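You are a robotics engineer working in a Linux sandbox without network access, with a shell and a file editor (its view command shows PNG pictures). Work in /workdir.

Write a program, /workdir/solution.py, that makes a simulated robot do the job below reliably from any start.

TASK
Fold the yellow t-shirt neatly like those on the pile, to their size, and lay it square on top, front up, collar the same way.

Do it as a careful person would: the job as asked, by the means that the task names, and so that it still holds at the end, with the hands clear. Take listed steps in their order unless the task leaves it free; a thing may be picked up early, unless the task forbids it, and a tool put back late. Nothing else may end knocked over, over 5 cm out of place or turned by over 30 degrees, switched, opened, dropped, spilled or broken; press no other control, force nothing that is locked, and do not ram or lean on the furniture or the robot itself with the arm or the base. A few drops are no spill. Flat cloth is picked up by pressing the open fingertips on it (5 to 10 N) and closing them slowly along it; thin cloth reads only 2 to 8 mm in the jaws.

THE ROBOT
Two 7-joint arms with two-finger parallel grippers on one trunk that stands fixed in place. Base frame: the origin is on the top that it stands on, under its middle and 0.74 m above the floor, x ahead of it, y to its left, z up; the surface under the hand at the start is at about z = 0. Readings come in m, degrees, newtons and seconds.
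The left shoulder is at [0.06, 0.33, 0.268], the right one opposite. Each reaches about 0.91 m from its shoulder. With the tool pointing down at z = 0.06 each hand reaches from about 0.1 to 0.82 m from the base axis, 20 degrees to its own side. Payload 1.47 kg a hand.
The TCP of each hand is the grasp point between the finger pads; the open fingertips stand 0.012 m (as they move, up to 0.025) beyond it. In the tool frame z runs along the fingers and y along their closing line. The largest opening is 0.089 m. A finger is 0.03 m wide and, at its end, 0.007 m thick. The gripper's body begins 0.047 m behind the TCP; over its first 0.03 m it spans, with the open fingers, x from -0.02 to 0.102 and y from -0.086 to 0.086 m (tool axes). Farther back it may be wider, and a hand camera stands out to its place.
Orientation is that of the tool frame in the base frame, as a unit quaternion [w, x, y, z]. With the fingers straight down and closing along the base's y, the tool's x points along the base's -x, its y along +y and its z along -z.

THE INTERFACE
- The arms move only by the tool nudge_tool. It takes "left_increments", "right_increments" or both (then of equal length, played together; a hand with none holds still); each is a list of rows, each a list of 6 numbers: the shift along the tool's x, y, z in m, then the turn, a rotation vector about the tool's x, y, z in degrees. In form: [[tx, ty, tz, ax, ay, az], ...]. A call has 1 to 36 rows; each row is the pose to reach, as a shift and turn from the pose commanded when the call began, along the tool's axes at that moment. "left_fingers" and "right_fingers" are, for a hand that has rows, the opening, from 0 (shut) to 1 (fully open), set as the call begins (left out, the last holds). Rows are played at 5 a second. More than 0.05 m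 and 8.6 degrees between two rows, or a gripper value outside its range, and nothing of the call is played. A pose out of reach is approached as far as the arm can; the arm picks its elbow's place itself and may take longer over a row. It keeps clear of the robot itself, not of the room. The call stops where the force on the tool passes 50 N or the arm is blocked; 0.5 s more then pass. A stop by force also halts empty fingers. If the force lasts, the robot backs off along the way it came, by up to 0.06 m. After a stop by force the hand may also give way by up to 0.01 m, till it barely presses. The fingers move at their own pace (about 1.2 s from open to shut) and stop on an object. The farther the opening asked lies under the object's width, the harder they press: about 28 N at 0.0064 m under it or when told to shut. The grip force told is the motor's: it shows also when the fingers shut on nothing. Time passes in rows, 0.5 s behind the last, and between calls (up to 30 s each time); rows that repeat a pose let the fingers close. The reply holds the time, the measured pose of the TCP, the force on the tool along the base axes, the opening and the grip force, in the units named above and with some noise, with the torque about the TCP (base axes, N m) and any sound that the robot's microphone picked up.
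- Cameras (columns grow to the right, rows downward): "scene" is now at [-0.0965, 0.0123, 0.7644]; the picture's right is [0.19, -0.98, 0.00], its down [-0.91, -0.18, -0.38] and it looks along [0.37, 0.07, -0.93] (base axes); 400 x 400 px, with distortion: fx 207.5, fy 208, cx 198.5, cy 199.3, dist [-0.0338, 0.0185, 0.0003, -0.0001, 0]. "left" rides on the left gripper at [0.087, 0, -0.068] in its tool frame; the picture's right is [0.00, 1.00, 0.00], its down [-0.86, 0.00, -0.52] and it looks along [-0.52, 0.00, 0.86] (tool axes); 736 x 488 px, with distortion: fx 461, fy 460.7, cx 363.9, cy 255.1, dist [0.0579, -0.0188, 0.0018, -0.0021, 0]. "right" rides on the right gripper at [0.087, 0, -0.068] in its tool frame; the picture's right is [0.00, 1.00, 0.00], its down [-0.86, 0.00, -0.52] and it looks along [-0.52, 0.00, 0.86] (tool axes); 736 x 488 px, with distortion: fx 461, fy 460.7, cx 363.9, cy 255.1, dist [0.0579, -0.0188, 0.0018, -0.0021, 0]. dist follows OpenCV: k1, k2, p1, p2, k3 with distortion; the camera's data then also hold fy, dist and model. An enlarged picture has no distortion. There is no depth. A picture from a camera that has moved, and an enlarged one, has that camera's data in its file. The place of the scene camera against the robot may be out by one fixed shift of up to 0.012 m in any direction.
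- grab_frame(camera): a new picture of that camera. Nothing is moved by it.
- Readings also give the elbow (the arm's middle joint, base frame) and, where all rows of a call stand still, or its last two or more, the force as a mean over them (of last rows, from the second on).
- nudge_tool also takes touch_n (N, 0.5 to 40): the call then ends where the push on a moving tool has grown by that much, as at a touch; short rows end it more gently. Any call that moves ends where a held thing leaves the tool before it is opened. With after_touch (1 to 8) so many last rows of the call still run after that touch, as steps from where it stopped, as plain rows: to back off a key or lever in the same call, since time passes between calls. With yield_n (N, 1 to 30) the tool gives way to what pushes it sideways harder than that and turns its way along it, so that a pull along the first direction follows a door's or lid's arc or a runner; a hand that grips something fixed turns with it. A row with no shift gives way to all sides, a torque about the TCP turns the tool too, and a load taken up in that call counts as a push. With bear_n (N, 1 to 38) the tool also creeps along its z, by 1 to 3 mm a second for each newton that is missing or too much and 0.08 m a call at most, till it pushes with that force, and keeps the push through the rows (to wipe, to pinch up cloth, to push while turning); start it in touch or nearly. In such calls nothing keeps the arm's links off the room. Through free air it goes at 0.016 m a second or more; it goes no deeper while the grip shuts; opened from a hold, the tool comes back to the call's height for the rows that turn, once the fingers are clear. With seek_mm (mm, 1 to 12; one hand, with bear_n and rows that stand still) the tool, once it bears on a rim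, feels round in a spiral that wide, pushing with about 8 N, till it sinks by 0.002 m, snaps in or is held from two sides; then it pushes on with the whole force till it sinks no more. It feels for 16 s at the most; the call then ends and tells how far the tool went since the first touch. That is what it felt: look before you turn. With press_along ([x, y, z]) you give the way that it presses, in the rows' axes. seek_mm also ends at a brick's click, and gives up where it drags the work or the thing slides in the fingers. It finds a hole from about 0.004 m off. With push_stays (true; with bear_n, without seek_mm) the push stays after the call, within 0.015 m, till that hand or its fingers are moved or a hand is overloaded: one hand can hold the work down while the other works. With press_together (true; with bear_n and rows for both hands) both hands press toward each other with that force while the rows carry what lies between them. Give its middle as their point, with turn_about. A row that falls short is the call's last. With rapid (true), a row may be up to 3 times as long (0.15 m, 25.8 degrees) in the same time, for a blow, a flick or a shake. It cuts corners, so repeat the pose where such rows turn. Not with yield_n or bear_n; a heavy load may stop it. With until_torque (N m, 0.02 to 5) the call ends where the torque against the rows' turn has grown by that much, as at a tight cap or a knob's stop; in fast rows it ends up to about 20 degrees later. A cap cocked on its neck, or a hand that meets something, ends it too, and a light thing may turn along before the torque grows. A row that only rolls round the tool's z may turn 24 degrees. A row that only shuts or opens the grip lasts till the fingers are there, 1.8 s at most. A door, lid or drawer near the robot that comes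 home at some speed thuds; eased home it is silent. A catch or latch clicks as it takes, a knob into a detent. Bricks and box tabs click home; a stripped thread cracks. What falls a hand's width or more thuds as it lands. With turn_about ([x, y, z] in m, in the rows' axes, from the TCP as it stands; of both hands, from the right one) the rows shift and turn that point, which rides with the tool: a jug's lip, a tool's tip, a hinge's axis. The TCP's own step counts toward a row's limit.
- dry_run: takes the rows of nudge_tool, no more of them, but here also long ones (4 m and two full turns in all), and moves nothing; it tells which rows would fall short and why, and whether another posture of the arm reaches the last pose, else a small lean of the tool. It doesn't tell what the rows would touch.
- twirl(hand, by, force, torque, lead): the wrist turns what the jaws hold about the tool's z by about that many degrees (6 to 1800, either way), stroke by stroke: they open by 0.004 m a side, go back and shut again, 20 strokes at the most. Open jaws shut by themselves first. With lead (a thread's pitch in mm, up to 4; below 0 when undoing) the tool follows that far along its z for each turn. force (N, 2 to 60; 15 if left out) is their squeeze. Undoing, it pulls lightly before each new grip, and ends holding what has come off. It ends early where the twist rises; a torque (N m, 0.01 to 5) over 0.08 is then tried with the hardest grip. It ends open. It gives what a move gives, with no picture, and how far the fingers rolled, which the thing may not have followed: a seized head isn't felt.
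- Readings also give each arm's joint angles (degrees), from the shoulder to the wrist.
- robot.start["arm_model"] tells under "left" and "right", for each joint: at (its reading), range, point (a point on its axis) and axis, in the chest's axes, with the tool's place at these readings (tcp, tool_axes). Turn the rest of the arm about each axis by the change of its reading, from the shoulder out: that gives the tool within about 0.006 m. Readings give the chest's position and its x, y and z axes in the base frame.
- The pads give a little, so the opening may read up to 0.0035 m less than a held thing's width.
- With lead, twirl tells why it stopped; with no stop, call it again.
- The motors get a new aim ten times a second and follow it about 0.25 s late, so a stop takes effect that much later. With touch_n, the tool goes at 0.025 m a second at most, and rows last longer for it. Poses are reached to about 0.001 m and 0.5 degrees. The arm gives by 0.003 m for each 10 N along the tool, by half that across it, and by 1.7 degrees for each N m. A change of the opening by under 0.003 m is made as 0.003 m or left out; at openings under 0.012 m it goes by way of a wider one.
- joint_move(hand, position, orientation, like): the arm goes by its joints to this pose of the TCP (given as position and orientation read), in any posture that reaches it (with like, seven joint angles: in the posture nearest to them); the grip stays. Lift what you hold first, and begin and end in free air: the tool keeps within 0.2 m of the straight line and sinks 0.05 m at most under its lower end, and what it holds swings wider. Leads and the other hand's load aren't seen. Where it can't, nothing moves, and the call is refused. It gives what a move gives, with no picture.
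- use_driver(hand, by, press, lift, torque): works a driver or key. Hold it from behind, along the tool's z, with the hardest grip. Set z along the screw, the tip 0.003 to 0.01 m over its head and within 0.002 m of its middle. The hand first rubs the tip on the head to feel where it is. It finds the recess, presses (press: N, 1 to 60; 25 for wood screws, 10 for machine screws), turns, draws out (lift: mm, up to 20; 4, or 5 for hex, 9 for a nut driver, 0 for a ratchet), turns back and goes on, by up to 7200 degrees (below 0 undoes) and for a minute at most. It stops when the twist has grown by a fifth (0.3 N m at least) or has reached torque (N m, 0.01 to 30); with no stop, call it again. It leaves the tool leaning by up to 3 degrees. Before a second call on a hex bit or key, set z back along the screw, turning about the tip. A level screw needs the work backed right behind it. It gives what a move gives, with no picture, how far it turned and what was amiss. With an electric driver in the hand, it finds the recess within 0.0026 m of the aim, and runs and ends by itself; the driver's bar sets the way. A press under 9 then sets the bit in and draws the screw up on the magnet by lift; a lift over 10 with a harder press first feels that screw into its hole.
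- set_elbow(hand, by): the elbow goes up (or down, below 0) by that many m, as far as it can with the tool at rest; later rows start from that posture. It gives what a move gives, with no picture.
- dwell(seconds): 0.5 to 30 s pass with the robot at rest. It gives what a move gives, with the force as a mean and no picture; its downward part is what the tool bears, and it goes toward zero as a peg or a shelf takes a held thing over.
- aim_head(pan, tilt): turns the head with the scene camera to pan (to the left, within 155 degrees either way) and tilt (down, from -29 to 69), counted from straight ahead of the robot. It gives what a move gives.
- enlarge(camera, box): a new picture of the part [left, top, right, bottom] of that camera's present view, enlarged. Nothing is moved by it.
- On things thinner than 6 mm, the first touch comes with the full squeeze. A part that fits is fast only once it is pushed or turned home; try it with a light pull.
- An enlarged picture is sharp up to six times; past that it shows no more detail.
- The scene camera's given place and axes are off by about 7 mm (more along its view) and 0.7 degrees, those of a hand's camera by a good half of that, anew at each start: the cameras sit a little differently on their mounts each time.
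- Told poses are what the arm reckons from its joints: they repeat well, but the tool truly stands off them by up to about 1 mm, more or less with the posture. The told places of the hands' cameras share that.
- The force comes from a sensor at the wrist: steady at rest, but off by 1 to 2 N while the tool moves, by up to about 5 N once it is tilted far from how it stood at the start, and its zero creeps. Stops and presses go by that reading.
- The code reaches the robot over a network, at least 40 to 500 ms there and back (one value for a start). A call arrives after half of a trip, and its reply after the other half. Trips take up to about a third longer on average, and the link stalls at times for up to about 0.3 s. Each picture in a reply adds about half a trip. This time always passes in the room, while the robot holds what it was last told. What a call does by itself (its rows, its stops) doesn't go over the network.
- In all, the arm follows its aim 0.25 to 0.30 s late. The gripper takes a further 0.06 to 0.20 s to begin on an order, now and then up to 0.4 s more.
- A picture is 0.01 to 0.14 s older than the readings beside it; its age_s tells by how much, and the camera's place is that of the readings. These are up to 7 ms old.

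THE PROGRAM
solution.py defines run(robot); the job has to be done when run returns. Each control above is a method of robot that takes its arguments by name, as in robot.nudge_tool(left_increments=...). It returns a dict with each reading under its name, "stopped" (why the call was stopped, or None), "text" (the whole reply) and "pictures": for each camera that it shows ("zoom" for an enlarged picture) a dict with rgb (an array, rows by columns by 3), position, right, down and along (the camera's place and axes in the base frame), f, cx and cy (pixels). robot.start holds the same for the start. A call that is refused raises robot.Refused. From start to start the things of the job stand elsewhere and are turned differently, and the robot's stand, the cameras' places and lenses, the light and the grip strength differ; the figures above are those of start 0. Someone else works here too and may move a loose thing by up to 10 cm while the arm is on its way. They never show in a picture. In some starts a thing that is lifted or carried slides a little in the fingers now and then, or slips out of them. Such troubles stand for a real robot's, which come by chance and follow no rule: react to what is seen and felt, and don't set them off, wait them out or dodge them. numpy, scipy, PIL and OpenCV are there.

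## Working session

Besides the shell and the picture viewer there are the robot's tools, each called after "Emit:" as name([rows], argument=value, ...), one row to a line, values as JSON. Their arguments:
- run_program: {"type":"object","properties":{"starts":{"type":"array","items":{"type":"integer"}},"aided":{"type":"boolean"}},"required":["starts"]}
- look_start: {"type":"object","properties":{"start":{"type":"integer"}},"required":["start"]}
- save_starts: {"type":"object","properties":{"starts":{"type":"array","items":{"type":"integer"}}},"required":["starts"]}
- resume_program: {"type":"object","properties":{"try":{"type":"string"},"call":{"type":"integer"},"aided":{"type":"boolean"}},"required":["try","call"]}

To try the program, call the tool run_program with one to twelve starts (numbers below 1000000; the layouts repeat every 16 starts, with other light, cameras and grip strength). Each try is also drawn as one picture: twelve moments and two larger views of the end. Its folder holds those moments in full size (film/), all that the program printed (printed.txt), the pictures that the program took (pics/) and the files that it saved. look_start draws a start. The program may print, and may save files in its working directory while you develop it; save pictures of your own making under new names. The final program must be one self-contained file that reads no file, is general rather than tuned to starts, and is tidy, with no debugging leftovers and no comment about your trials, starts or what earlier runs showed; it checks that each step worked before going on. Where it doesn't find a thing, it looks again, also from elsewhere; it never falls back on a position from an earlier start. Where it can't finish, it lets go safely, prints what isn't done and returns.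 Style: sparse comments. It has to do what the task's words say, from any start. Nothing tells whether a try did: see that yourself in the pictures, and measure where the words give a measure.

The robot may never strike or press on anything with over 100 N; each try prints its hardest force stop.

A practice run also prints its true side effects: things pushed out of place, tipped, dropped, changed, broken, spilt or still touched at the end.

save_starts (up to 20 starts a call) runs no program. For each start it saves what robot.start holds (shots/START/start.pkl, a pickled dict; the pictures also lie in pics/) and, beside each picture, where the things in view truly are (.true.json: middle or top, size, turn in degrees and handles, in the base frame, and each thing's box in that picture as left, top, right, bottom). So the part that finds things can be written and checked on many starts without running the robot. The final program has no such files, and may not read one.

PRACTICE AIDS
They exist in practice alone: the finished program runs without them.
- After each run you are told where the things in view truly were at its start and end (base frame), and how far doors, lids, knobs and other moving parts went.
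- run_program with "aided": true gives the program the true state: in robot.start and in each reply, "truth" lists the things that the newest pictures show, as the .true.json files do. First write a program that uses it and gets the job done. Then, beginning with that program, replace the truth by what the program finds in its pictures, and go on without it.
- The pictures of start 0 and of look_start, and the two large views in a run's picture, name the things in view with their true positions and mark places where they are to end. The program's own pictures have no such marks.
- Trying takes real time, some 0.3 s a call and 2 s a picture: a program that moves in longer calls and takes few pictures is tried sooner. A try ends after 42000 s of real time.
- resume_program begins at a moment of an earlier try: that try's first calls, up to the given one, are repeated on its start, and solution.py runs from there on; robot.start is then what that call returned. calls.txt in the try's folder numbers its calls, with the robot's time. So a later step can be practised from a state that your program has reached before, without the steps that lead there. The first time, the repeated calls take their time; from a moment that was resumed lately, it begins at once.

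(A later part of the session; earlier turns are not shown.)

Emit:
run_program(starts=[0,1,3,6,7,8,9,10,11,12,13,15], aided=true)

```text
start 0: the program ran to its end; ended at 243 s after 123 calls; force stops 0; side effects: none; picture: runs/014_start0/film.png
truly, at the start (base frame, m): yellow t-shirt middle [0.257, 0.192, 0.031], its own corners (two of the hem, then the upper outer ends) [[0.227, 0.175, 0.008], [0.254, 0.173, 0.001], [0.329, 0.116, 0.001], [0.214, 0.286, 0.002]], the middle of its top edge [0.297, 0.216, 0.002], 21% lying open; folded blue t-shirt middle [0.219, -0.158, 0.031], turned -90.0 degrees; folded green t-shirt middle [0.229, -0.155, 0.01], turned -92.0 degrees
truly, at the end (base frame, m): yellow t-shirt middle [0.188, -0.166, 0.053], its own corners (two of the hem, then the upper outer ends) [[0.304, -0.094, 0.054], [0.282, -0.225, 0.056], [0.236, -0.186, 0.056], [0.222, -0.153, 0.052]], the middle of its top edge [0.294, -0.174, 0.05], 30% lying open; folded blue t-shirt middle [0.219, -0.158, 0.031], turned -90.0 degrees; folded green t-shirt middle [0.229, -0.155, 0.01], turned -92.0 degrees
done

start 1: the program ran to its end; ended at 215 s after 121 calls; force stops 0; side effects: none; picture: runs/014_start1/film.png
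truly, at the start (base frame, m): yellow t-shirt middle [0.288, 0.033, 0.031], its own corners (two of the hem, then the upper outer ends) [[0.314, 0.054, 0.008], [0.288, 0.052, 0.001], [0.205, 0.096, 0.001], [0.346, -0.053, 0.002]], the middle of its top edge [0.252, 0.003, 0.002], 21% lying open; folded blue t-shirt middle [0.286, 0.284, 0.031], turned 76.0 degrees; folded green t-shirt middle [0.276, 0.284, 0.01], turned 73.0 degrees
truly, at the end (base frame, m): yellow t-shirt middle [0.298, 0.285, 0.057], its own corners (two of the hem, then the upper outer ends) [[0.196, 0.261, 0.058], [0.238, 0.331, 0.053], [0.248, 0.279, 0.054], [0.251, 0.273, 0.046]], the middle of its top edge [0.191, 0.313, 0.043], 30% lying open; folded blue t-shirt middle [0.286, 0.284, 0.031], turned 76.0 degrees; folded green t-shirt middle [0.276, 0.284, 0.01], turned 73.0 degrees
done

start 3: the program ran to its end; ended at 288 s after 154 calls; force stops 0; side effects: none; picture: runs/014_start3/film.png
truly, at the start (base frame, m): yellow t-shirt middle [0.288, -0.124, 0.031], its own corners (two of the hem, then the upper outer ends) [[0.322, -0.119, 0.008], [0.298, -0.108, 0.001], [0.247, -0.029, 0.001], [0.297, -0.228, 0.002]], the middle of its top edge [0.242, -0.133, 0.002], 22% lying open; folded blue t-shirt middle [0.342, 0.227, 0.031], turned 113.0 degrees; folded green t-shirt middle [0.334, 0.22, 0.01], turned 111.0 degrees
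truly, at the end (base frame, m): yellow t-shirt middle [0.356, 0.24, 0.054], its own corners (two of the hem, then the upper outer ends) [[0.293, 0.134, 0.049], [0.27, 0.347, 0.002], [0.29, 0.211, 0.052], [0.33, 0.23, 0.053]], the middle of its top edge [0.259, 0.179, 0.043], 32% lying open; folded blue t-shirt middle [0.346, 0.233, 0.031], turned 113.0 degrees; folded green t-shirt middle [0.335, 0.222, 0.01], turned 110.0 degrees
done

start 6: the program ran to its end; ended at 208 s after 104 calls; force stops 0; side effects: none; picture: runs/014_start6/film.png
truly, at the start (base frame, m): yellow t-shirt middle [0.294, -0.147, 0.031], its own corners (two of the hem, then the upper outer ends) [[0.282, -0.179, 0.008], [0.304, -0.163, 0.001], [0.397, -0.156, 0.001], [0.199, -0.104, 0.002]], the middle of its top edge [0.308, -0.102, 0.002], 21% lying open; folded blue t-shirt middle [0.412, -0.389, 0.031], turned -59.0 degrees; folded green t-shirt middle [0.419, -0.382, 0.01], turned -62.0 degrees
truly, at the end (base frame, m): yellow t-shirt middle [0.4, -0.405, 0.056], its own corners (two of the hem, then the upper outer ends) [[0.433, -0.299, 0.06], [0.525, -0.407, 0.046], [0.457, -0.378, 0.049], [0.393, -0.339, 0.056]], the middle of its top edge [0.499, -0.35, 0.043], 31% lying open; folded blue t-shirt middle [0.412, -0.389, 0.031], turned -59.0 degrees; folded green t-shirt middle [0.419, -0.382, 0.01], turned -62.0 degrees
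done

start 7: the program ran to its end; ended at 208 s after 101 calls; force stops 0; side effects: none; picture: runs/014_start7/film.png
truly, at the start (base frame, m): yellow t-shirt middle [0.196, -0.092, 0.031], its own corners (two of the hem, then the upper outer ends) [[0.176, -0.12, 0.008], [0.201, -0.11, 0.001], [0.293, -0.129, 0.001], [0.116, -0.026, 0.002]], the middle of its top edge [0.222, -0.053, 0.002], 21% lying open; folded blue t-shirt middle [0.377, -0.327, 0.031], turned -27.0 degrees; folded green t-shirt middle [0.376, -0.313, 0.01], turned -29.0 degrees
truly, at the end (base frame, m): yellow t-shirt middle [0.37, -0.338, 0.058], its own corners (two of the hem, then the upper outer ends) [[0.352, -0.244, 0.043], [0.451, -0.293, 0.051], [0.417, -0.285, 0.058], [0.407, -0.302, 0.072]], the middle of its top edge [0.419, -0.238, 0.043], 30% lying open; folded blue t-shirt middle [0.377, -0.327, 0.031], turned -27.0 degrees; folded green t-shirt middle [0.376, -0.313, 0.01], turned -29.0 degrees
done

start 8: the program ran to its end; ended at 216 s after 121 calls; force stops 0; side effects: none; picture: runs/014_start8/film.png
truly, at the start (base frame, m): yellow t-shirt middle [0.304, -0.205, 0.031], its own corners (two of the hem, then the upper outer ends) [[0.338, -0.199, 0.008], [0.313, -0.188, 0.001], [0.26, -0.111, 0.001], [0.316, -0.308, 0.002]], the middle of its top edge [0.259, -0.216, 0.002], 21% lying open; folded blue t-shirt middle [0.335, 0.12, 0.031], turned 58.0 degrees; folded green t-shirt middle [0.327, 0.118, 0.01], turned 55.0 degrees
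truly, at the end (base frame, m): yellow t-shirt middle [0.348, 0.111, 0.056], its own corners (two of the hem, then the upper outer ends) [[0.27, 0.086, 0.051], [0.317, 0.229, 0.047], [0.3, 0.119, 0.055], [0.288, 0.11, 0.05]], the middle of its top edge [0.248, 0.173, 0.044], 32% lying open; folded blue t-shirt middle [0.335, 0.12, 0.031], turned 58.0 degrees; folded green t-shirt middle [0.327, 0.118, 0.01], turned 55.0 degrees
done

start 9: the program ran to its end; ended at 235 s after 131 calls; force stops 0; side effects: none; picture: runs/014_start9/film.png
truly, at the start (base frame, m): yellow t-shirt middle [0.211, -0.178, 0.031], its own corners (two of the hem, then the upper outer ends) [[0.242, -0.165, 0.008], [0.217, -0.159, 0.001], [0.15, -0.094, 0.001], [0.242, -0.276, 0.002]], the middle of its top edge [0.168, -0.196, 0.002], 22% lying open; folded blue t-shirt middle [0.233, 0.129, 0.031], turned 78.0 degrees; folded green t-shirt middle [0.223, 0.131, 0.01], turned 76.0 degrees
truly, at the end (base frame, m): yellow t-shirt middle [0.25, 0.127, 0.051], its own corners (two of the hem, then the upper outer ends) [[0.148, 0.063, 0.048], [0.189, 0.244, 0.015], [0.197, 0.159, 0.047], [0.177, 0.105, 0.049]], the middle of its top edge [0.13, 0.155, 0.043], 34% lying open; folded blue t-shirt middle [0.233, 0.129, 0.031], turned 78.0 degrees; folded green t-shirt middle [0.223, 0.131, 0.01], turned 76.0 degrees
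done

start 10: the program ran to its end; ended at 227 s after 127 calls; force stops 0; side effects: none; picture: runs/014_start10/film.png
truly, at the start (base frame, m): yellow t-shirt middle [0.281, 0.013, 0.031], its own corners (two of the hem, then the upper outer ends) [[0.314, 0.023, 0.008], [0.288, 0.031, 0.001], [0.227, 0.102, 0.001], [0.304, -0.088, 0.002]], the middle of its top edge [0.237, -0.001, 0.002], 21% lying open; folded blue t-shirt middle [0.293, 0.267, 0.031], turned 109.0 degrees; folded green t-shirt middle [0.284, 0.257, 0.01], turned 106.0 degrees
truly, at the end (base frame, m): yellow t-shirt middle [0.298, 0.279, 0.057], its own corners (two of the hem, then the upper outer ends) [[0.253, 0.188, 0.05], [0.184, 0.33, 0.037], [0.219, 0.281, 0.05], [0.287, 0.196, 0.05]], the middle of its top edge [0.186, 0.246, 0.043], 32% lying open; folded blue t-shirt middle [0.293, 0.267, 0.031], turned 109.0 degrees; folded green t-shirt middle [0.284, 0.257, 0.01], turned 106.0 degrees
done

start 11: the program ran to its end; ended at 241 s after 129 calls; force stops 0; side effects: none; picture: runs/014_start11/film.png
truly, at the start (base frame, m): yellow t-shirt middle [0.306, -0.014, 0.031], its own corners (two of the hem, then the upper outer ends) [[0.339, -0.012, 0.008], [0.316, 0.002, 0.001], [0.272, 0.084, 0.001], [0.306, -0.118, 0.002]], the middle of its top edge [0.259, -0.019, 0.002], 22% lying open; folded blue t-shirt middle [0.301, 0.326, 0.031], turned 92.0 degrees; folded green t-shirt middle [0.291, 0.321, 0.01], turned 90.0 degrees
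truly, at the end (base frame, m): yellow t-shirt middle [0.317, 0.327, 0.056], its own corners (two of the hem, then the upper outer ends) [[0.244, 0.259, 0.049], [0.23, 0.368, 0.054], [0.277, 0.319, 0.054], [0.256, 0.293, 0.052]], the middle of its top edge [0.206, 0.329, 0.043], 31% lying open; folded blue t-shirt middle [0.301, 0.326, 0.031], turned 92.0 degrees; folded green t-shirt middle [0.291, 0.321, 0.01], turned 90.0 degrees
done

start 12: the program ran to its end; ended at 252 s after 132 calls; force stops 0; side effects: none; picture: runs/014_start12/film.png
truly, at the start (base frame, m): yellow t-shirt middle [0.267, -0.053, 0.031], its own corners (two of the hem, then the upper outer ends) [[0.299, -0.04, 0.008], [0.273, -0.034, 0.001], [0.206, 0.032, 0.001], [0.297, -0.152, 0.002]], the middle of its top edge [0.224, -0.071, 0.002], 21% lying open; folded blue t-shirt middle [0.281, 0.277, 0.031], turned 92.0 degrees; folded green t-shirt middle [0.271, 0.272, 0.01], turned 90.0 degrees
truly, at the end (base frame, m): yellow t-shirt middle [0.288, 0.277, 0.055], its own corners (two of the hem, then the upper outer ends) [[0.213, 0.209, 0.045], [0.184, 0.375, 0.049], [0.248, 0.292, 0.048], [0.227, 0.269, 0.052]], the middle of its top edge [0.177, 0.278, 0.043], 31% lying open; folded blue t-shirt middle [0.281, 0.277, 0.031], turned 92.0 degrees; folded green t-shirt middle [0.271, 0.272, 0.01], turned 90.0 degrees
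done

start 13: the program ran to its end; ended at 330 s after 132 calls; force stops 0; side effects: none; picture: runs/014_start13/film.png
truly, at the start (base frame, m): yellow t-shirt middle [0.208, 0.156, 0.031], its own corners (two of the hem, then the upper outer ends) [[0.18, 0.137, 0.008], [0.207, 0.137, 0.001], [0.286, 0.086, 0.001], [0.158, 0.246, 0.002]], the middle of its top edge [0.247, 0.183, 0.002], 22% lying open; folded blue t-shirt middle [0.261, -0.158, 0.031], turned -90.0 degrees; folded green t-shirt middle [0.271, -0.154, 0.01], turned -92.0 degrees
truly, at the end (base frame, m): yellow t-shirt middle [0.234, -0.155, 0.055], its own corners (two of the hem, then the upper outer ends) [[0.337, -0.075, 0.045], [0.296, -0.215, 0.049], [0.293, -0.194, 0.051], [0.285, -0.178, 0.055]], the middle of its top edge [0.347, -0.152, 0.043], 31% lying open; folded blue t-shirt middle [0.261, -0.158, 0.031], turned -90.0 degrees; folded green t-shirt middle [0.271, -0.154, 0.01], turned -92.0 degrees
done

start 15: the program ran to its end; ended at 253 s after 114 calls; force stops 0; side effects: none; picture: runs/014_start15/film.png
truly, at the start (base frame, m): yellow t-shirt middle [0.291, 0.259, 0.031], its own corners (two of the hem, then the upper outer ends) [[0.258, 0.25, 0.008], [0.283, 0.242, 0.001], [0.343, 0.17, 0.001], [0.27, 0.361, 0.002]], the middle of its top edge [0.336, 0.274, 0.002], 22% lying open; folded blue t-shirt middle [0.264, -0.048, 0.031], turned -74.0 degrees; folded green t-shirt middle [0.274, -0.036, 0.01], turned -77.0 degrees
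truly, at the end (base frame, m): yellow t-shirt middle [0.228, -0.077, 0.051], its own corners (two of the hem, then the upper outer ends) [[0.283, 0.032, 0.048], [0.318, -0.114, 0.049], [0.293, -0.077, 0.053], [0.236, 0.038, 0.018]], the middle of its top edge [0.349, -0.083, 0.043], 35% lying open; folded blue t-shirt middle [0.261, -0.068, 0.031], turned -78.0 degrees; folded green t-shirt middle [0.272, -0.051, 0.01], turned -80.0 degrees
done
```

```bash
cd /workdir; cat dev/rect.py | head -60; python3 dev/rect.py 014 "0,1,3,6,7,8,9,10,11,12,13,15:end" -c 4 -w 420
```

```text
"""rect.py run 'start:tag' ... : top views in the shirt's frame, 5 cm ticks"""
import sys,pickle,cv2,numpy as np
exec(''.join(open('/workdir/dev/'+f).read() for f in ('p1.py','p2.py','p3.py')))
a=sys.argv[1:]; cols=4; S=480; out='/tmp/m.png'
if '-c' in a: i=a.index('-c'); cols=int(a[i+1]); del a[i:i+2]
if '-w' in a: i=a.index('-w'); S=int(a[i+1]); del a[i:i+2]
if '-o' in a: i=a.index('-o'); out=a[i+1]; del a[i:i+2]
ims=[]
for item in a[1:]:
  ns,tags=item.split(':')
  for n in ns.split(','):
    D=pickle.load(open(f'/workdir/runs/{a[0]}_start{n}/data.pkl','rb'))
    for L in D['looks']:
        if not any(L['tag'].startswith(t) for t in tags.split(',')) or L['picture'] is None: continue
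        if L['tag'].startswith('end') or L['tag'].startswith('on pile'):
            F=Frame(*L['pile'][:2]); half=0.17; c=0.11; z=0.06
        elif L.get('frame') is None: continue
        else: F=Frame(*L['frame']); half=0.27; c=0.21; z=0.005
        t=np.linspace(-half,half,S); U,V=np.meshgrid(-t,t+c)
        im=sample(L['picture'],joined(F.at(U,V),z)).copy()
        px=lambda u,v:(int((half-u)/2/half*S),int((v-c+half)/2/half*S))
        for u in np.arange(-0.25,0.26,0.05):
            for v in np.arange(-0.05,0.5,0.05): cv2.circle(im,px(u,v),1,(0,0,255),-1)
        cv2.drawMarker(im,px(0,0),(255,0,0),0,12)
        if z>0.01: cv2.rectangle(im,px(0.0945,-0.005),px(-0.0945,0.224),(255,0,0),1)
        Y=(L['truth'] or {}).get('yellow')
        if Y:
            for p in Y['own_corners']: cv2.circle(im,px(*F.local(np.array(p[:2]))),3,(0,150,0),-1)
        cv2.putText(im,f"{n} {L['tag']}",(3,14),0,0.5,(255,0,0),1); ims.append(im)
ims+=[0*ims[0]]*(-len(ims)%cols)
cv2.imwrite(out,np.vstack([np.hstack(ims[i:i+cols]) for i in range(0,len(ims),cols)])[...,::-1])
```

View /tmp/m.png

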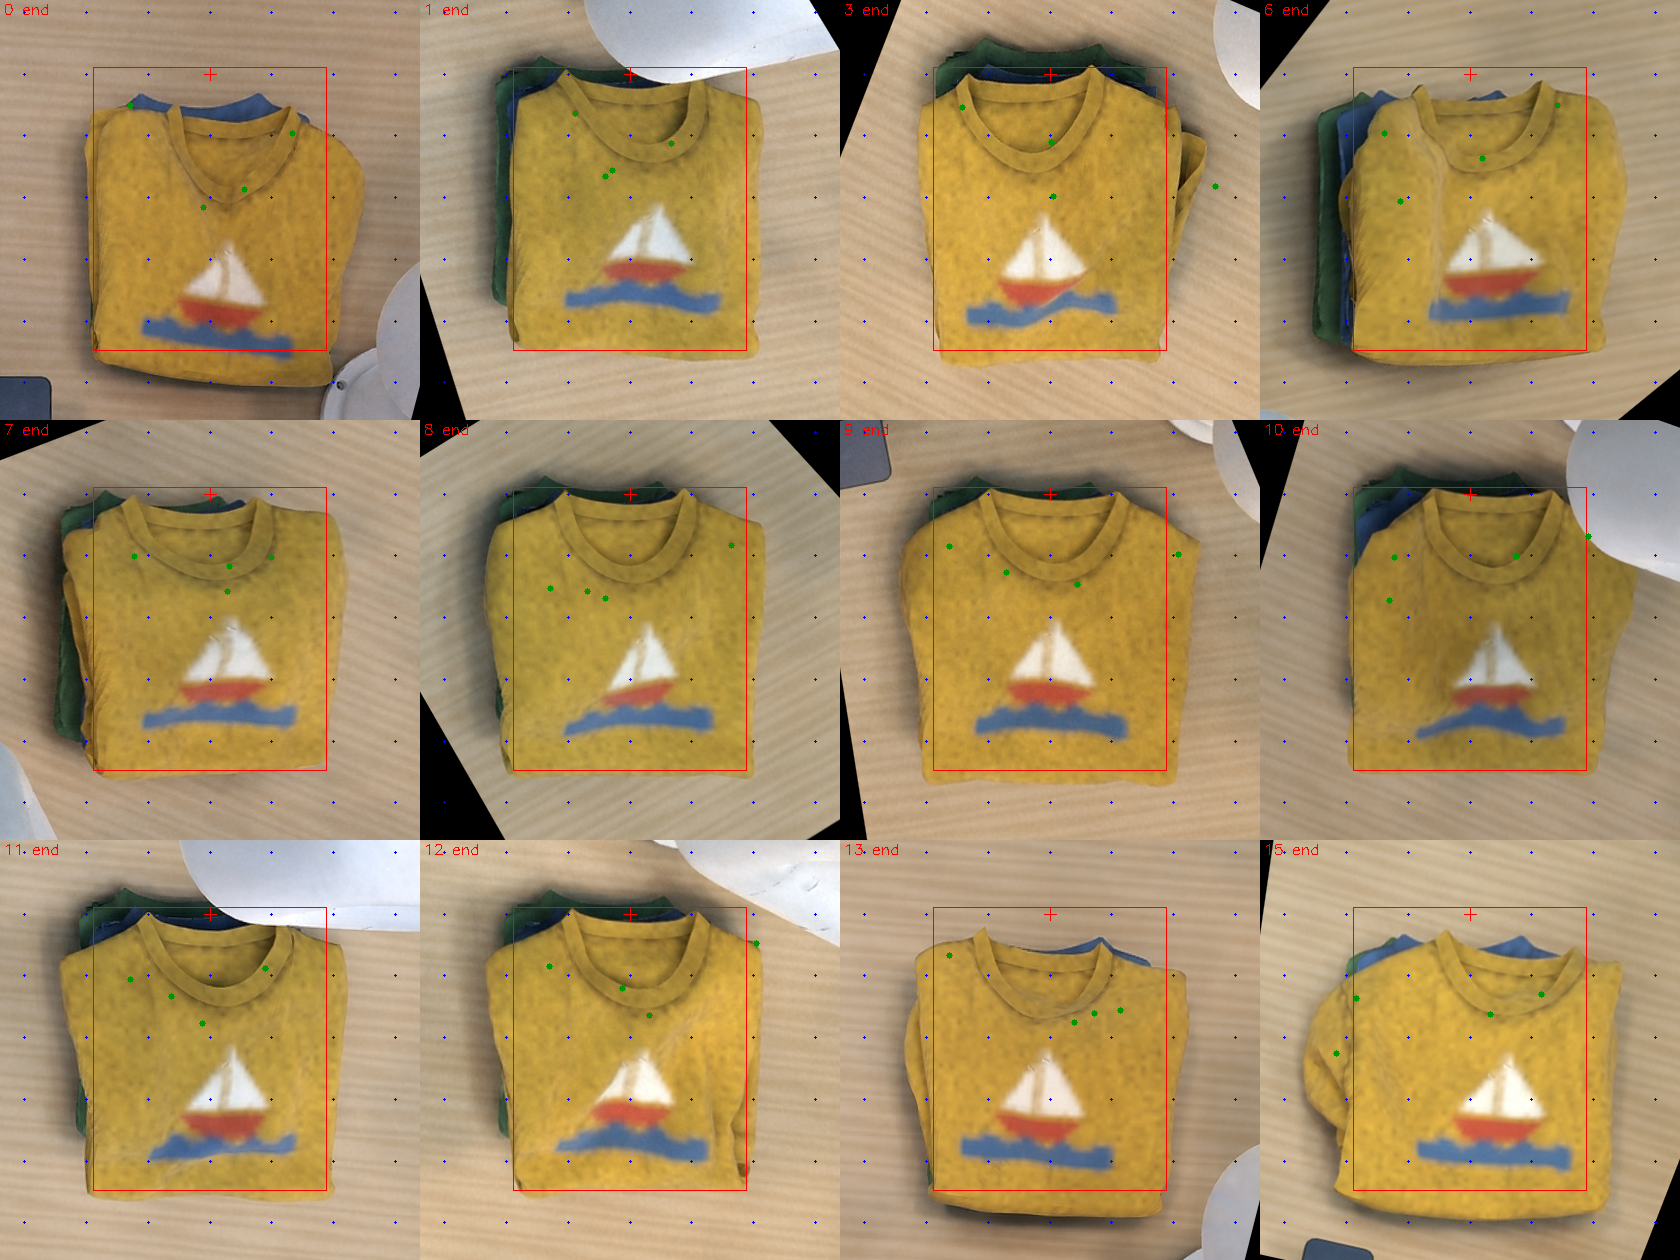

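```bash
cd /workdir; python3 dev/rect.py 014 "0,1,3,6,7,8,9,10,11,12,13,15:strip" -c 4 -w 420 -o /tmp/m1.png; python3 dev/rect.py 014 "0,1,3,6,7,8,9,10,11,12,13,15:hem laid,shoulders" -c 5 -w 380 -o /tmp/m2.png; python3 dev/rect.py 014 "0,1,3,6,7,8,9,10,11,12,13,15:cuffs" -c 4 -w 380 -o /tmp/m3.png; for n in 0 1 3 6 7 8 9 10 11 12 13 15; do echo "--- $n"; grep -E "^(layout|STEP|FLAWS|TAUT|VACATED|PLAN)|SHORT" runs/014_start$n/log.txt | cut -c1-170; done
```

```text
--- 0
layout 0 (2, 4, 0.02, 0)
STEP spread
PLAN cost 0.219 [ 0.248  0.18   0.    50.914  0.215] {'left': -90, 'right': -89} [ 0.64 -0.16] 0.0 1.0 crowd 0.001 cpu 1.4
VACATED yellow 0.0000
TAUT asked 2.5 from 0.215 to 0.419 pull 2.2
STEP by_hem
PLAN cost 0.464 [ 0.472 -0.146  0.     0.121  0.229] {'left': 0, 'right': 0} [0.48 0.34] 90.0 -1.0 crowd 0.004 cpu 1.6
VACATED yellow 0.0000
   SHORT left [ 0.     0.001 -0.007  0.293 -0.765  0.225] left joints allow a turn about the tool's z of: [130.0, -230.0] | right joints allow a turn about the tool's z o
TAUT asked 2.0 from 0.220 to 0.221 pull 0.3
   SHORT left [ 0.005  0.     0.005 -0.081  1.482  0.013] left joints allow a turn about the tool's z of: [80.0, -280.0] | right joints allow a turn about the tool's z of
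   SHORT right [-0.006  0.002 -0.001  0.157 -0.413 -0.179] left joints allow a turn about the tool's z of: [80.0, -280.0] | right joints allow a turn about the tool's z o
FLAWS flat [0.591 0.24  0.033 0.08 ] strip [4.294 1.811 0.239 0.019]
STEP tuck
PLAN cost 0.410 [0.57  0.165 0.    0.667 0.364] {'left': -89, 'right': 90} [0.5  0.12] 60.0 1.0 crowd 0.010 cpu 1.8
PLAN cost 0.412 [0.394 0.166 0.    0.667 0.36 ] {'left': -89, 'right': 90} [ 0.4  -0.04] -120.0 -1.0 crowd 0.005 cpu 1.9
VACATED yellow 0.0000
TAUT asked 4.0 from 0.363 to 0.390 pull 3.0
FLAWS flat [2.636 0.44  0.167 0.536] strip [0.405 0.102 0.176 0.342]
STEP stack
PLAN cost 0.385 [  0.472   0.054   0.    -30.562   0.158] {'left': 90, 'right': -90} [ 0.129 -0.158] 180.12569402554084 -1.0 crowd 0.000 cpu 0.0
VACATED yellow 0.0000
VACATED blue 0.0000
--- 1
layout 1 (0, 2.5, 0.02, 0)
STEP spread
PLAN cost 0.030 [ 0.294  0.046  0.    60.373  0.215] {'left': -90, 'right': -89} [ 0.24 -0.24] -160.0 -1.0 crowd 0.000 cpu 1.7
VACATED yellow 0.0000
TAUT asked 2.5 from 0.214 to 0.417 pull 1.9
FLAWS flat [7.136 1.16  6.467 0.12 ] strip [0.142 5.362 5.783 0.068]
STEP by_hem
PLAN cost 0.620 [ 0.408 -0.194  0.    15.633  0.243] {'left': 0, 'right': 0} [ 0.46 -0.3 ] -60.0 1.0 crowd 0.007 cpu 1.4
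VACATED yellow 0.0000
FLAWS flat [0.136 0.24  0.1   0.097] strip [4.293 1.106 0.304 0.014]
STEP tuck
PLAN cost 0.601 [ 0.306 -0.198  0.    32.205  0.353] {'left': -90, 'right': -90} [ 0.32 -0.26] -150.0 -1.0 crowd 0.006 cpu 1.1
PLAN cost 0.576 [ 0.452 -0.101  0.    32.205  0.366] {'left': -89, 'right': 90} [ 0.42 -0.06] 50.0 1.0 crowd 0.005 cpu 1.1
VACATED yellow 0.0000
TAUT asked 2.5 from 0.365 to 0.387 pull 1.9
FLAWS flat [2.727 5.96  0.567 0.448] strip [0.207 0.207 0.505 0.146]
STEP stack
PLAN cost 0.582 [  0.37   -0.116   0.    -39.989   0.153] {'left': 90, 'right': -90} [0.371 0.264] 346.4868332321363 1.0 crowd 0.000 cpu 0.0
VACATED yellow 0.0000
VACATED blue 0.0000
--- 3
layout 3 (2, 6, 0.02, 1)
STEP spread
PLAN cost 0.009 [ 0.305 -0.115  0.    32.769  0.219] {'left': -90, 'right': -90} [ 0.3  -0.32] -180.0 -1.0 crowd 0.000 cpu 0.9
VACATED yellow 0.0000
   SHORT left [ 0.002  0.001 -0.006  0.331 -0.296  0.65 ] left joints allow a turn about the tool's z of: [140.0, -230.0] | right joints allow a turn about the tool's z o
TAUT asked 2.5 from 0.222 to 0.426 pull 1.9
FLAWS flat [7.136 1.04  6.2   0.835] strip [0.531 1.021 0.57  3.185]
STEP by_hem
PLAN cost 0.361 [ 0.482 -0.331  0.    -0.619  0.235] {'left': 0, 'right': 0} [ 0.44 -0.36] -70.0 1.0 crowd 0.004 cpu 1.3
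VACATED yellow 0.0000
   SHORT left [ 0.001 -0.003 -0.004 -0.124 -0.124  0.633] left joints allow a turn about the tool's z of: [230.0, -130.0] | right joints allow a turn about the tool's z o
TAUT asked 2.0 from 0.229 to 0.234 pull 1.0
FLAWS flat [0.455 0.12  0.133 0.021] strip [4.369 1.532 0.452 0.046]
STEP by_shoulders
PLAN cost 0.392 [  0.324  -0.021   0.    -70.786   0.2  ] {'left': 0, 'right': 0} [0.22 0.  ] 130.0 -1.0 crowd 0.019 cpu 2.9
VACATED yellow 0.0000
   SHORT left [-0.001 -0.    -0.005 -0.253 -0.701  0.354] left joints allow a turn about the tool's z of: [160.0, -200.0] | right joints allow a turn about the tool's z o
TAUT asked 2.0 from 0.195 to 0.195 pull -0.1
FLAWS flat [0.136 0.2   0.167 0.097] strip [3.369 0.638 0.184 0.076]
STEP tuck
PLAN cost 0.341 [ 0.271 -0.187  0.    39.842  0.362] {'left': -90, 'right': -90} [ 0.32 -0.26] -150.0 -1.0 crowd 0.006 cpu 1.0
PLAN cost 0.306 [ 0.406 -0.074  0.    39.842  0.358] {'left': -90, 'right': 90} [ 0.4  -0.02] 60.0 1.0 crowd 0.004 cpu 0.9
VACATED yellow 0.0000
TAUT asked 6.0 from 0.358 to 0.390 pull 4.3
FLAWS flat [2.909 6.76  0.133 0.089] strip [0.019 0.253 0.334 0.126]
STEP stack
PLAN cost 0.286 [  0.362  -0.075   0.    -31.931   0.146] {'left': 90, 'right': -90} [0.424 0.268] 23.570068207403693 1.0 crowd 0.000 cpu 0.0
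VACATED yellow 0.0000
VACATED blue 0.0000
--- 6
layout 6 (0, 4, 0.026, 0)
STEP spread
PLAN cost 0.107 [ 0.297 -0.161  0.    94.771  0.216] {'left': -89, 'right': -89} [0.54 0.02] 30.0 1.0 crowd 0.002 cpu 1.4
VACATED yellow 0.0000
TAUT asked 2.5 from 0.215 to 0.409 pull 1.9
STEP by_hem
PLAN cost 0.153 [ 0.388 -0.05   0.    26.208  0.237] {'left': 0, 'right': 0} [0.26 0.1 ] 140.0 -1.0 crowd 0.005 cpu 1.4
VACATED yellow 0.0000
FLAWS flat [0.318 0.12  0.333 0.126] strip [3.953 1.193 0.299 0.093]
STEP tuck
PLAN cost 0.121 [ 0.455  0.052  0.    48.938  0.371] {'left': -89, 'right': -90} [0.46 0.02] 60.0 1.0 crowd 0.000 cpu 1.1
PLAN cost 0.119 [ 0.339 -0.08   0.    48.938  0.364] {'left': -90, 'right': -90} [ 0.4  -0.12] -120.0 -1.0 crowd 0.000 cpu 1.1
VACATED yellow 0.0000
TAUT asked 4.0 from 0.363 to 0.397 pull 3.3
FLAWS flat [2.909 0.8   0.7   0.469] strip [0.364 0.238 0.282 0.265]
STEP stack
PLAN cost 0.112 [  0.45   -0.059   0.    -28.449   0.168] {'left': -90, 'right': -89} [ 0.339 -0.438] 211.50107317844785 -1.0 crowd 0.000 cpu 0.0
VACATED yellow 0.0000
   SHORT left [-0.002 -0.001 -0.006 -0.339 -0.669  0.414] left joints allow a turn about the tool's z of: [180.0, -190.0] | right joints allow a turn about the tool's z o
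VACATED blue 0.0000
--- 7
layout 7 (2, 2.5, 0.02, 0)
STEP spread
PLAN cost 0.052 [ 0.195 -0.106  0.    78.346  0.216] {'left': -90, 'right': -90} [0.54 0.08] 50.0 1.0 crowd 0.004 cpu 1.3
VACATED yellow 0.0000
TAUT asked 2.5 from 0.217 to 0.414 pull 2.2
STEP by_hem
PLAN cost 0.421 [ 0.425 -0.051  0.    50.567  0.231] {'left': 0, 'right': 0} [0.26 0.2 ] 130.0 -1.0 crowd 0.015 cpu 1.3
VACATED yellow 0.0000
   SHORT left [-0.002 -0.001 -0.005 -0.114 -0.261  0.484] left joints allow a turn about the tool's z of: [160.0, -200.0] | right joints allow a turn about the tool's z o
TAUT asked 2.0 from 0.223 to 0.229 pull 1.5
FLAWS flat [0.182 0.12  0.1   0.017] strip [4.29  1.586 0.062 0.051]
STEP tuck
PLAN cost 0.323 [ 0.445  0.126  0.    40.827  0.356] {'left': -89, 'right': -90} [0.52 0.04] 60.0 1.0 crowd 0.001 cpu 1.1
PLAN cost 0.377 [ 0.309  0.013  0.    40.827  0.358] {'left': -90, 'right': -90} [ 0.42 -0.12] -120.0 -1.0 crowd 0.000 cpu 1.1
VACATED yellow 0.0000
   SHORT right [-0.002 -0.001 -0.005 -0.152 -0.256 -0.01 ] left joints allow a turn about the tool's z of: [260.0, -240.0] | right joints allow a turn about the tool's z 
TAUT asked 2.5 from 0.354 to 0.375 pull 2.4
FLAWS flat [2.727 3.08  0.1   0.676] strip [0.278 0.243 0.045 0.213]
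STEP stack
PLAN cost 0.326 [  0.484  -0.026   0.    -28.493   0.157] {'left': -90, 'right': -90} [ 0.341 -0.406] 244.21373962345484 -1.0 crowd 0.000 cpu 0.0
VACATED yellow 0.0000
   SHORT left [ 0.    -0.001 -0.007  0.052 -0.301  0.256] left joints allow a turn about the tool's z of: [230.0, -140.0] | right joints allow a turn about the tool's z o
VACATED blue 0.0000
--- 8
layout 8 (2, 4, 0.02, 0)
STEP spread
PLAN cost 0.011 [ 0.321 -0.196  0.    35.307  0.219] {'left': -90, 'right': -90} [ 0.3  -0.32] -180.0 -1.0 crowd 0.000 cpu 0.9
VACATED yellow 0.0000
TAUT asked 2.5 from 0.219 to 0.403 pull 1.7
FLAWS flat [7.136 1.12  7.    0.884] strip [0.156 1.316 0.682 3.057]
STEP by_hem
PLAN cost 0.278 [ 0.458 -0.305  0.     6.66   0.222] {'left': 0, 'right': 0} [ 0.42 -0.44] -70.0 1.0 crowd 0.010 cpu 1.4
VACATED yellow 0.0000
   SHORT left [-0.    -0.001 -0.005  0.204 -0.112  0.449] left joints allow a turn about the tool's z of: [230.0, -130.0] | right joints allow a turn about the tool's z o
TAUT asked 2.0 from 0.215 to 0.218 pull 0.6
FLAWS flat [0.455 0.2   0.267 0.189] strip [4.12  1.605 0.252 0.041]
STEP tuck
PLAN cost 0.145 [ 0.291 -0.302  0.    18.14   0.359] {'left': -89, 'right': -90} [ 0.34 -0.32] -160.0 -1.0 crowd 0.006 cpu 1.1
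PLAN cost 0.124 [ 0.46  -0.252  0.    18.14   0.362] {'left': -90, 'right': -90} [ 0.48 -0.28] 20.0 1.0 crowd 0.000 cpu 1.1
VACATED yellow 0.0000
TAUT asked 4.0 from 0.360 to 0.387 pull 3.5
FLAWS flat [2.591 0.2   0.567 0.281] strip [0.341 0.158 0.483 0.072]
STEP stack
PLAN cost 0.138 [  0.407  -0.297   0.    -69.169   0.159] {'left': 89, 'right': -90} [0.41  0.075] 328.4618455036778 1.0 crowd 0.000 cpu 0.0
VACATED yellow 0.0000
   SHORT left [-0.    -0.002 -0.009 -0.106 -0.253  0.769] left joints allow a turn about the tool's z of: [260.0, -110.0] | right joints allow a turn about the tool's z o
VACATED blue 0.0000
--- 9
layout 9 (0, 6, 0.02, 0)
STEP spread
PLAN cost 0.059 [ 0.226 -0.166  0.    46.261  0.219] {'left': -90, 'right': -90} [ 0.24 -0.34] -180.0 -1.0 crowd 0.000 cpu 0.7
VACATED yellow 0.0000
TAUT asked 2.5 from 0.218 to 0.430 pull 2.0
FLAWS flat [7.136 1.44  6.6   0.31 ] strip [0.548 2.205 1.444 3.073]
STEP by_hem
PLAN cost 0.625 [ 0.418 -0.352  0.    -3.439  0.234] {'left': 0, 'right': 0} [ 0.4  -0.42] -80.0 1.0 crowd 0.028 cpu 1.4
VACATED yellow 0.0000
FLAWS flat [0.318 0.24  0.133 0.085] strip [4.559 1.647 0.233 0.041]
STEP tuck
PLAN cost 0.480 [ 0.295 -0.255  0.    10.319  0.362] {'left': -89, 'right': -90} [ 0.32 -0.34] -170.0 -1.0 crowd 0.007 cpu 1.0
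PLAN cost 0.459 [ 0.468 -0.227  0.    10.319  0.361] {'left': -90, 'right': -90} [ 0.44 -0.26] 20.0 1.0 crowd 0.002 cpu 1.0
VACATED yellow 0.0000
TAUT asked 6.0 from 0.356 to 0.392 pull 5.2
FLAWS flat [2.591 0.28  0.433 0.218] strip [0.473 0.104 0.391 0.086]
STEP stack
PLAN cost 0.520 [  0.378  -0.289   0.    -70.908   0.163] {'left': 90, 'right': -90} [0.319 0.113] 349.19677603423264 1.0 crowd 0.000 cpu 0.0
VACATED yellow 0.0000
   SHORT left [ 0.    -0.    -0.007 -0.092 -0.507  0.539] left joints allow a turn about the tool's z of: [280.0, -90.0] | right joints allow a turn about the tool's z of
VACATED blue 0.0000
--- 10
layout 10 (2, 4, 0.026, 0)
STEP spread
PLAN cost 0.056 [ 0.296  0.024  0.    40.261  0.218] {'left': -89, 'right': -90} [ 0.22 -0.28] -170.0 -1.0 crowd 0.000 cpu 0.7
VACATED yellow 0.0000
TAUT asked 2.5 from 0.216 to 0.420 pull 1.5
FLAWS flat [7.136 1.16  6.2   0.715] strip [0.387 1.164 0.606 3.164]
STEP by_hem
PLAN cost 0.638 [ 0.399 -0.267  0.     8.811  0.24 ] {'left': 0, 'right': 0} [ 0.4 -0.3] -80.0 1.0 crowd 0.005 cpu 1.3
VACATED yellow 0.0000
   SHORT left [ 0.001  0.    -0.005  0.158 -0.377  0.145] left joints allow a turn about the tool's z of: [250.0, -110.0] | right joints allow a turn about the tool's z o
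TAUT asked 2.0 from 0.234 to 0.239 pull 1.2
FLAWS flat [0.364 0.12  0.233 0.061] strip [4.325 1.303 0.5   0.104]
STEP tuck
PLAN cost 0.584 [ 0.287 -0.139  0.     9.818  0.369] {'left': -90, 'right': 89} [ 0.32 -0.34] -170.0 -1.0 crowd 0.007 cpu 1.0
PLAN cost 0.519 [ 0.46  -0.11   0.     9.818  0.368] {'left': -89, 'right': 89} [ 0.36 -0.04] 60.0 1.0 crowd 0.010 cpu 1.0
VACATED yellow 0.0000
TAUT asked 4.0 from 0.367 to 0.395 pull 3.5
FLAWS flat [2.818 0.48  0.5   0.867] strip [0.306 0.351 0.494 0.584]
STEP stack
PLAN cost 0.506 [  0.324  -0.115   0.    -29.204   0.161] {'left': 90, 'right': -89} [0.373 0.296] 19.808798052972577 1.0 crowd 0.000 cpu 0.0
VACATED yellow 0.0000
   SHORT left [-0.001  0.002 -0.005 -0.168 -0.247 -0.004] left joints allow a turn about the tool's z of: [360.0, -60.0] | right joints allow a turn about the tool's z of
VACATED blue 0.0000
--- 11
layout 11 (0, 4, 0.02, 0)
STEP spread
PLAN cost 0.040 [ 0.323 -0.007  0.    28.499  0.22 ] {'left': 90, 'right': 90} [ 0.24 -0.34] -180.0 -1.0 crowd 0.000 cpu 0.7
VACATED yellow 0.0000
TAUT asked 2.5 from 0.219 to 0.430 pull 1.9
FLAWS flat [7.136 1.24  6.5   0.165] strip [0.192 5.942 5.889 0.173]
STEP by_hem
PLAN cost 0.637 [ 0.418 -0.354  0.    -3.239  0.232] {'left': 0, 'right': 0} [ 0.4  -0.28] -80.0 1.0 crowd 0.005 cpu 1.4
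VACATED yellow 0.0000
   SHORT left [ 0.002  0.001 -0.005  0.381 -0.246  0.423] left joints allow a turn about the tool's z of: [240.0, -120.0] | right joints allow a turn about the tool's z o
FLAWS flat [0.545 0.12  0.333 0.155] strip [4.218 1.506 0.335 0.072]
STEP tuck
PLAN cost 0.580 [ 0.29  -0.114  0.     9.547  0.366] {'left': -89, 'right': 89} [ 0.32 -0.34] -170.0 -1.0 crowd 0.007 cpu 1.0
PLAN cost 0.516 [ 0.464 -0.089  0.     9.547  0.369] {'left': -89, 'right': 89} [ 0.36 -0.04] 60.0 1.0 crowd 0.010 cpu 0.9
VACATED yellow 0.0000
TAUT asked 4.0 from 0.368 to 0.401 pull 3.5
FLAWS flat [2.727 1.24  0.567 0.736] strip [0.329 0.234 0.503 0.313]
STEP stack
PLAN cost 0.512 [  0.324  -0.111   0.    -31.02    0.155] {'left': 90, 'right': -89} [0.389 0.331] 2.845389846095202 1.0 crowd 0.000 cpu 0.0
VACATED yellow 0.0000
VACATED blue 0.0000
--- 12
layout 12 (2, 2.5, 0.014, 0)
STEP spread
PLAN cost 0.065 [ 0.282 -0.04   0.    45.771  0.22 ] {'left': -89, 'right': -89} [ 0.2  -0.32] -180.0 -1.0 crowd 0.000 cpu 0.6
VACATED yellow 0.0000
TAUT asked 2.5 from 0.220 to 0.428 pull 2.5
FLAWS flat [7.136 0.68  6.367 0.395] strip [0.604 1.877 1.494 3.413]
STEP by_hem
PLAN cost 0.890 [ 0.379 -0.331  0.    -2.319  0.227] {'left': 0, 'right': 0} [ 0.36 -0.32] -80.0 1.0 crowd 0.019 cpu 1.5
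VACATED yellow 0.0000
TAUT asked 2.0 from 0.221 to 0.231 pull 1.9
FLAWS flat [0.318 0.12  0.2   0.122] strip [4.171 1.041 0.323 0.137]
STEP tuck
PLAN cost 0.790 [ 0.246 -0.157  0.     9.811  0.364] {'left': -90, 'right': 90} [ 0.3 -0.4] -180.0 -1.0 crowd 0.005 cpu 0.9
PLAN cost 0.664 [ 0.419 -0.129  0.     9.811  0.366] {'left': -89, 'right': -89} [ 0.42 -0.32] 10.0 1.0 crowd 0.001 cpu 0.9
VACATED yellow 0.0000
TAUT asked 2.5 from 0.364 to 0.387 pull 2.2
FLAWS flat [2.955 6.4   0.367 0.394] strip [0.072 0.25  0.359 0.075]
STEP stack
PLAN cost 0.678 [  0.348  -0.329   0.    -79.593   0.146] {'left': 90, 'right': -90} [0.367 0.284] 3.4815358410640442 1.0 crowd 0.000 cpu 0.0
VACATED yellow 0.0000
   SHORT left [-0.001  0.    -0.006 -0.248  0.138  0.089] left joints allow a turn about the tool's z of: [240.0, -130.0] | right joints allow a turn about the tool's z o
VACATED blue 0.0000
--- 13
layout 13 (0, 4, 0.02, 1)
STEP spread
PLAN cost 0.259 [ 0.202  0.145  0.    56.537  0.217] {'left': -89, 'right': -89} [ 0.66 -0.16] 0.0 1.0 crowd 0.005 cpu 1.5
VACATED yellow 0.0000
TAUT asked 2.5 from 0.218 to 0.407 pull 1.6
STEP by_hem
PLAN cost 0.316 [ 0.489 -0.153  0.    -1.261  0.229] {'left': 0, 'right': 0} [0.48 0.36] 90.0 -1.0 crowd 0.004 cpu 1.8
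VACATED yellow 0.0000
   SHORT left [-0.001 -0.001 -0.005  0.031 -0.244  0.335] left joints allow a turn about the tool's z of: [130.0, -230.0] | right joints allow a turn about the tool's z o
   SHORT right [ 0.003 -0.002 -0.003 -0.288 -0.    -0.324] left joints allow a turn about the tool's z of: [130.0, -230.0] | right joints allow a turn about the tool's z 
   SHORT left [ 0.005  0.001  0.005 -0.163  1.072 -0.119] left joints allow a turn about the tool's z of: [80.0, -280.0] | right joints allow a turn about the tool's z of
   SHORT right [-0.007  0.001 -0.001  0.651 -1.053  0.07 ] left joints allow a turn about the tool's z of: [80.0, -280.0] | right joints allow a turn about the tool's z o
FLAWS flat [0.455 0.16  0.1   0.078] strip [4.126 1.38  0.546 0.413]
STEP by_shoulders
PLAN cost 0.296 [ 0.476  0.008  0.    86.853  0.2  ] {'left': 0, 'right': 0} [0.4  0.44] 110.0 -1.0 crowd 0.004 cpu 2.8
VACATED yellow 0.0000
   SHORT right [-0.005  0.    -0.004  0.463 -0.858 -0.304] left joints allow a turn about the tool's z of: [80.0, -260.0] | right joints allow a turn about the tool's z o
FLAWS flat [0.273 0.44  0.433 0.631] strip [3.632 0.809 0.085 0.336]
STEP tuck
PLAN cost 0.243 [ 0.394  0.252  0.    19.808  0.371] {'left': 89, 'right': 90} [0.38 0.28] 150.0 -1.0 crowd 0.001 cpu 2.0
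PLAN cost 0.247 [ 0.558  0.316  0.    19.808  0.354] {'left': 90, 'right': 90} [0.52 0.2 ] -30.0 1.0 crowd 0.000 cpu 2.1
VACATED yellow 0.0000
TAUT asked 4.0 from 0.374 to 0.402 pull 3.5
FLAWS flat [2.864 5.88  0.1   0.544] strip [0.161 0.116 0.145 0.613]
STEP stack
PLAN cost 0.238 [ 0.449  0.248  0.    60.148  0.148] {'left': 90, 'right': -89} [ 0.171 -0.161] 181.4203993792541 -1.0 crowd 0.000 cpu 0.0
VACATED yellow 0.0000
   SHORT right [-0.001  0.002 -0.006  0.39  -0.083 -0.142] left joints allow a turn about the tool's z of: [360.0, -90.0] | right joints allow a turn about the tool's z o
VACATED blue 0.0000
--- 15
layout 15 (2, 6, 0.026, 0)
STEP spread
PLAN cost 0.192 [ 0.281  0.252  0.    37.44   0.218] {'left': 90, 'right': 90} [0.62 0.36] -10.0 1.0 crowd 0.003 cpu 1.3
VACATED yellow 0.0000
   SHORT right [-0.001  0.001 -0.005 -0.059 -0.017 -0.28 ] left joints allow a turn about the tool's z of: [360.0, -130.0] | right joints allow a turn about the tool's z 
TAUT asked 2.5 from 0.220 to 0.392 pull 1.7
STEP by_hem
PLAN cost 0.339 [ 0.465  0.373  0.    -5.671  0.233] {'left': 0, 'right': 0} [0.44 0.46] 100.0 -1.0 crowd 0.006 cpu 1.4
VACATED yellow 0.0000
   SHORT left [ 0.001 -0.001 -0.006  0.019 -0.356  0.271] left joints allow a turn about the tool's z of: [130.0, -230.0] | right joints allow a turn about the tool's z o
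TAUT asked 2.0 from 0.228 to 0.233 pull 1.3
   SHORT right [-0.005 -0.     0.001 -0.169 -0.213 -0.288] left joints allow a turn about the tool's z of: [120.0, -300.0] | right joints allow a turn about the tool's z 
FLAWS flat [0.364 0.12  0.    0.045] strip [4.246 1.724 0.163 0.154]
STEP tuck
PLAN cost 0.274 [ 0.562  0.309  0.    11.485  0.363] {'left': 90, 'right': 90} [0.58 0.12] 20.0 1.0 crowd 0.004 cpu 1.5
PLAN cost 0.256 [ 0.389  0.274  0.    11.485  0.36 ] {'left': -90, 'right': 90} [0.48 0.1 ] -90.0 -1.0 crowd 0.006 cpu 1.7
VACATED yellow 0.0000
TAUT asked 6.0 from 0.360 to 0.390 pull 4.5
FLAWS flat [2.273 0.52  0.133 0.629] strip [0.881 0.11  0.047 0.423]
STEP stack
PLAN cost 0.123 [ 0.476  0.18   0.    -0.632  0.181] {'left': 89, 'right': -90} [ 0.173 -0.087] 192.3946578038301 -1.0 crowd 0.000 cpu 0.0
VACATED yellow 0.0000
   SHORT left [-0.002 -0.    -0.005  0.077 -0.085  0.077] left joints allow a turn about the tool's z of: [300.0, -60.0] | right joints allow a turn about the tool's z of
   SHORT right [-0.002  0.001 -0.005 -0.409 -0.064 -0.408] left joints allow a turn about the tool's z of: [300.0, -60.0] | right joints allow a turn about the tool's z o
VACATED blue 0.0000
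```

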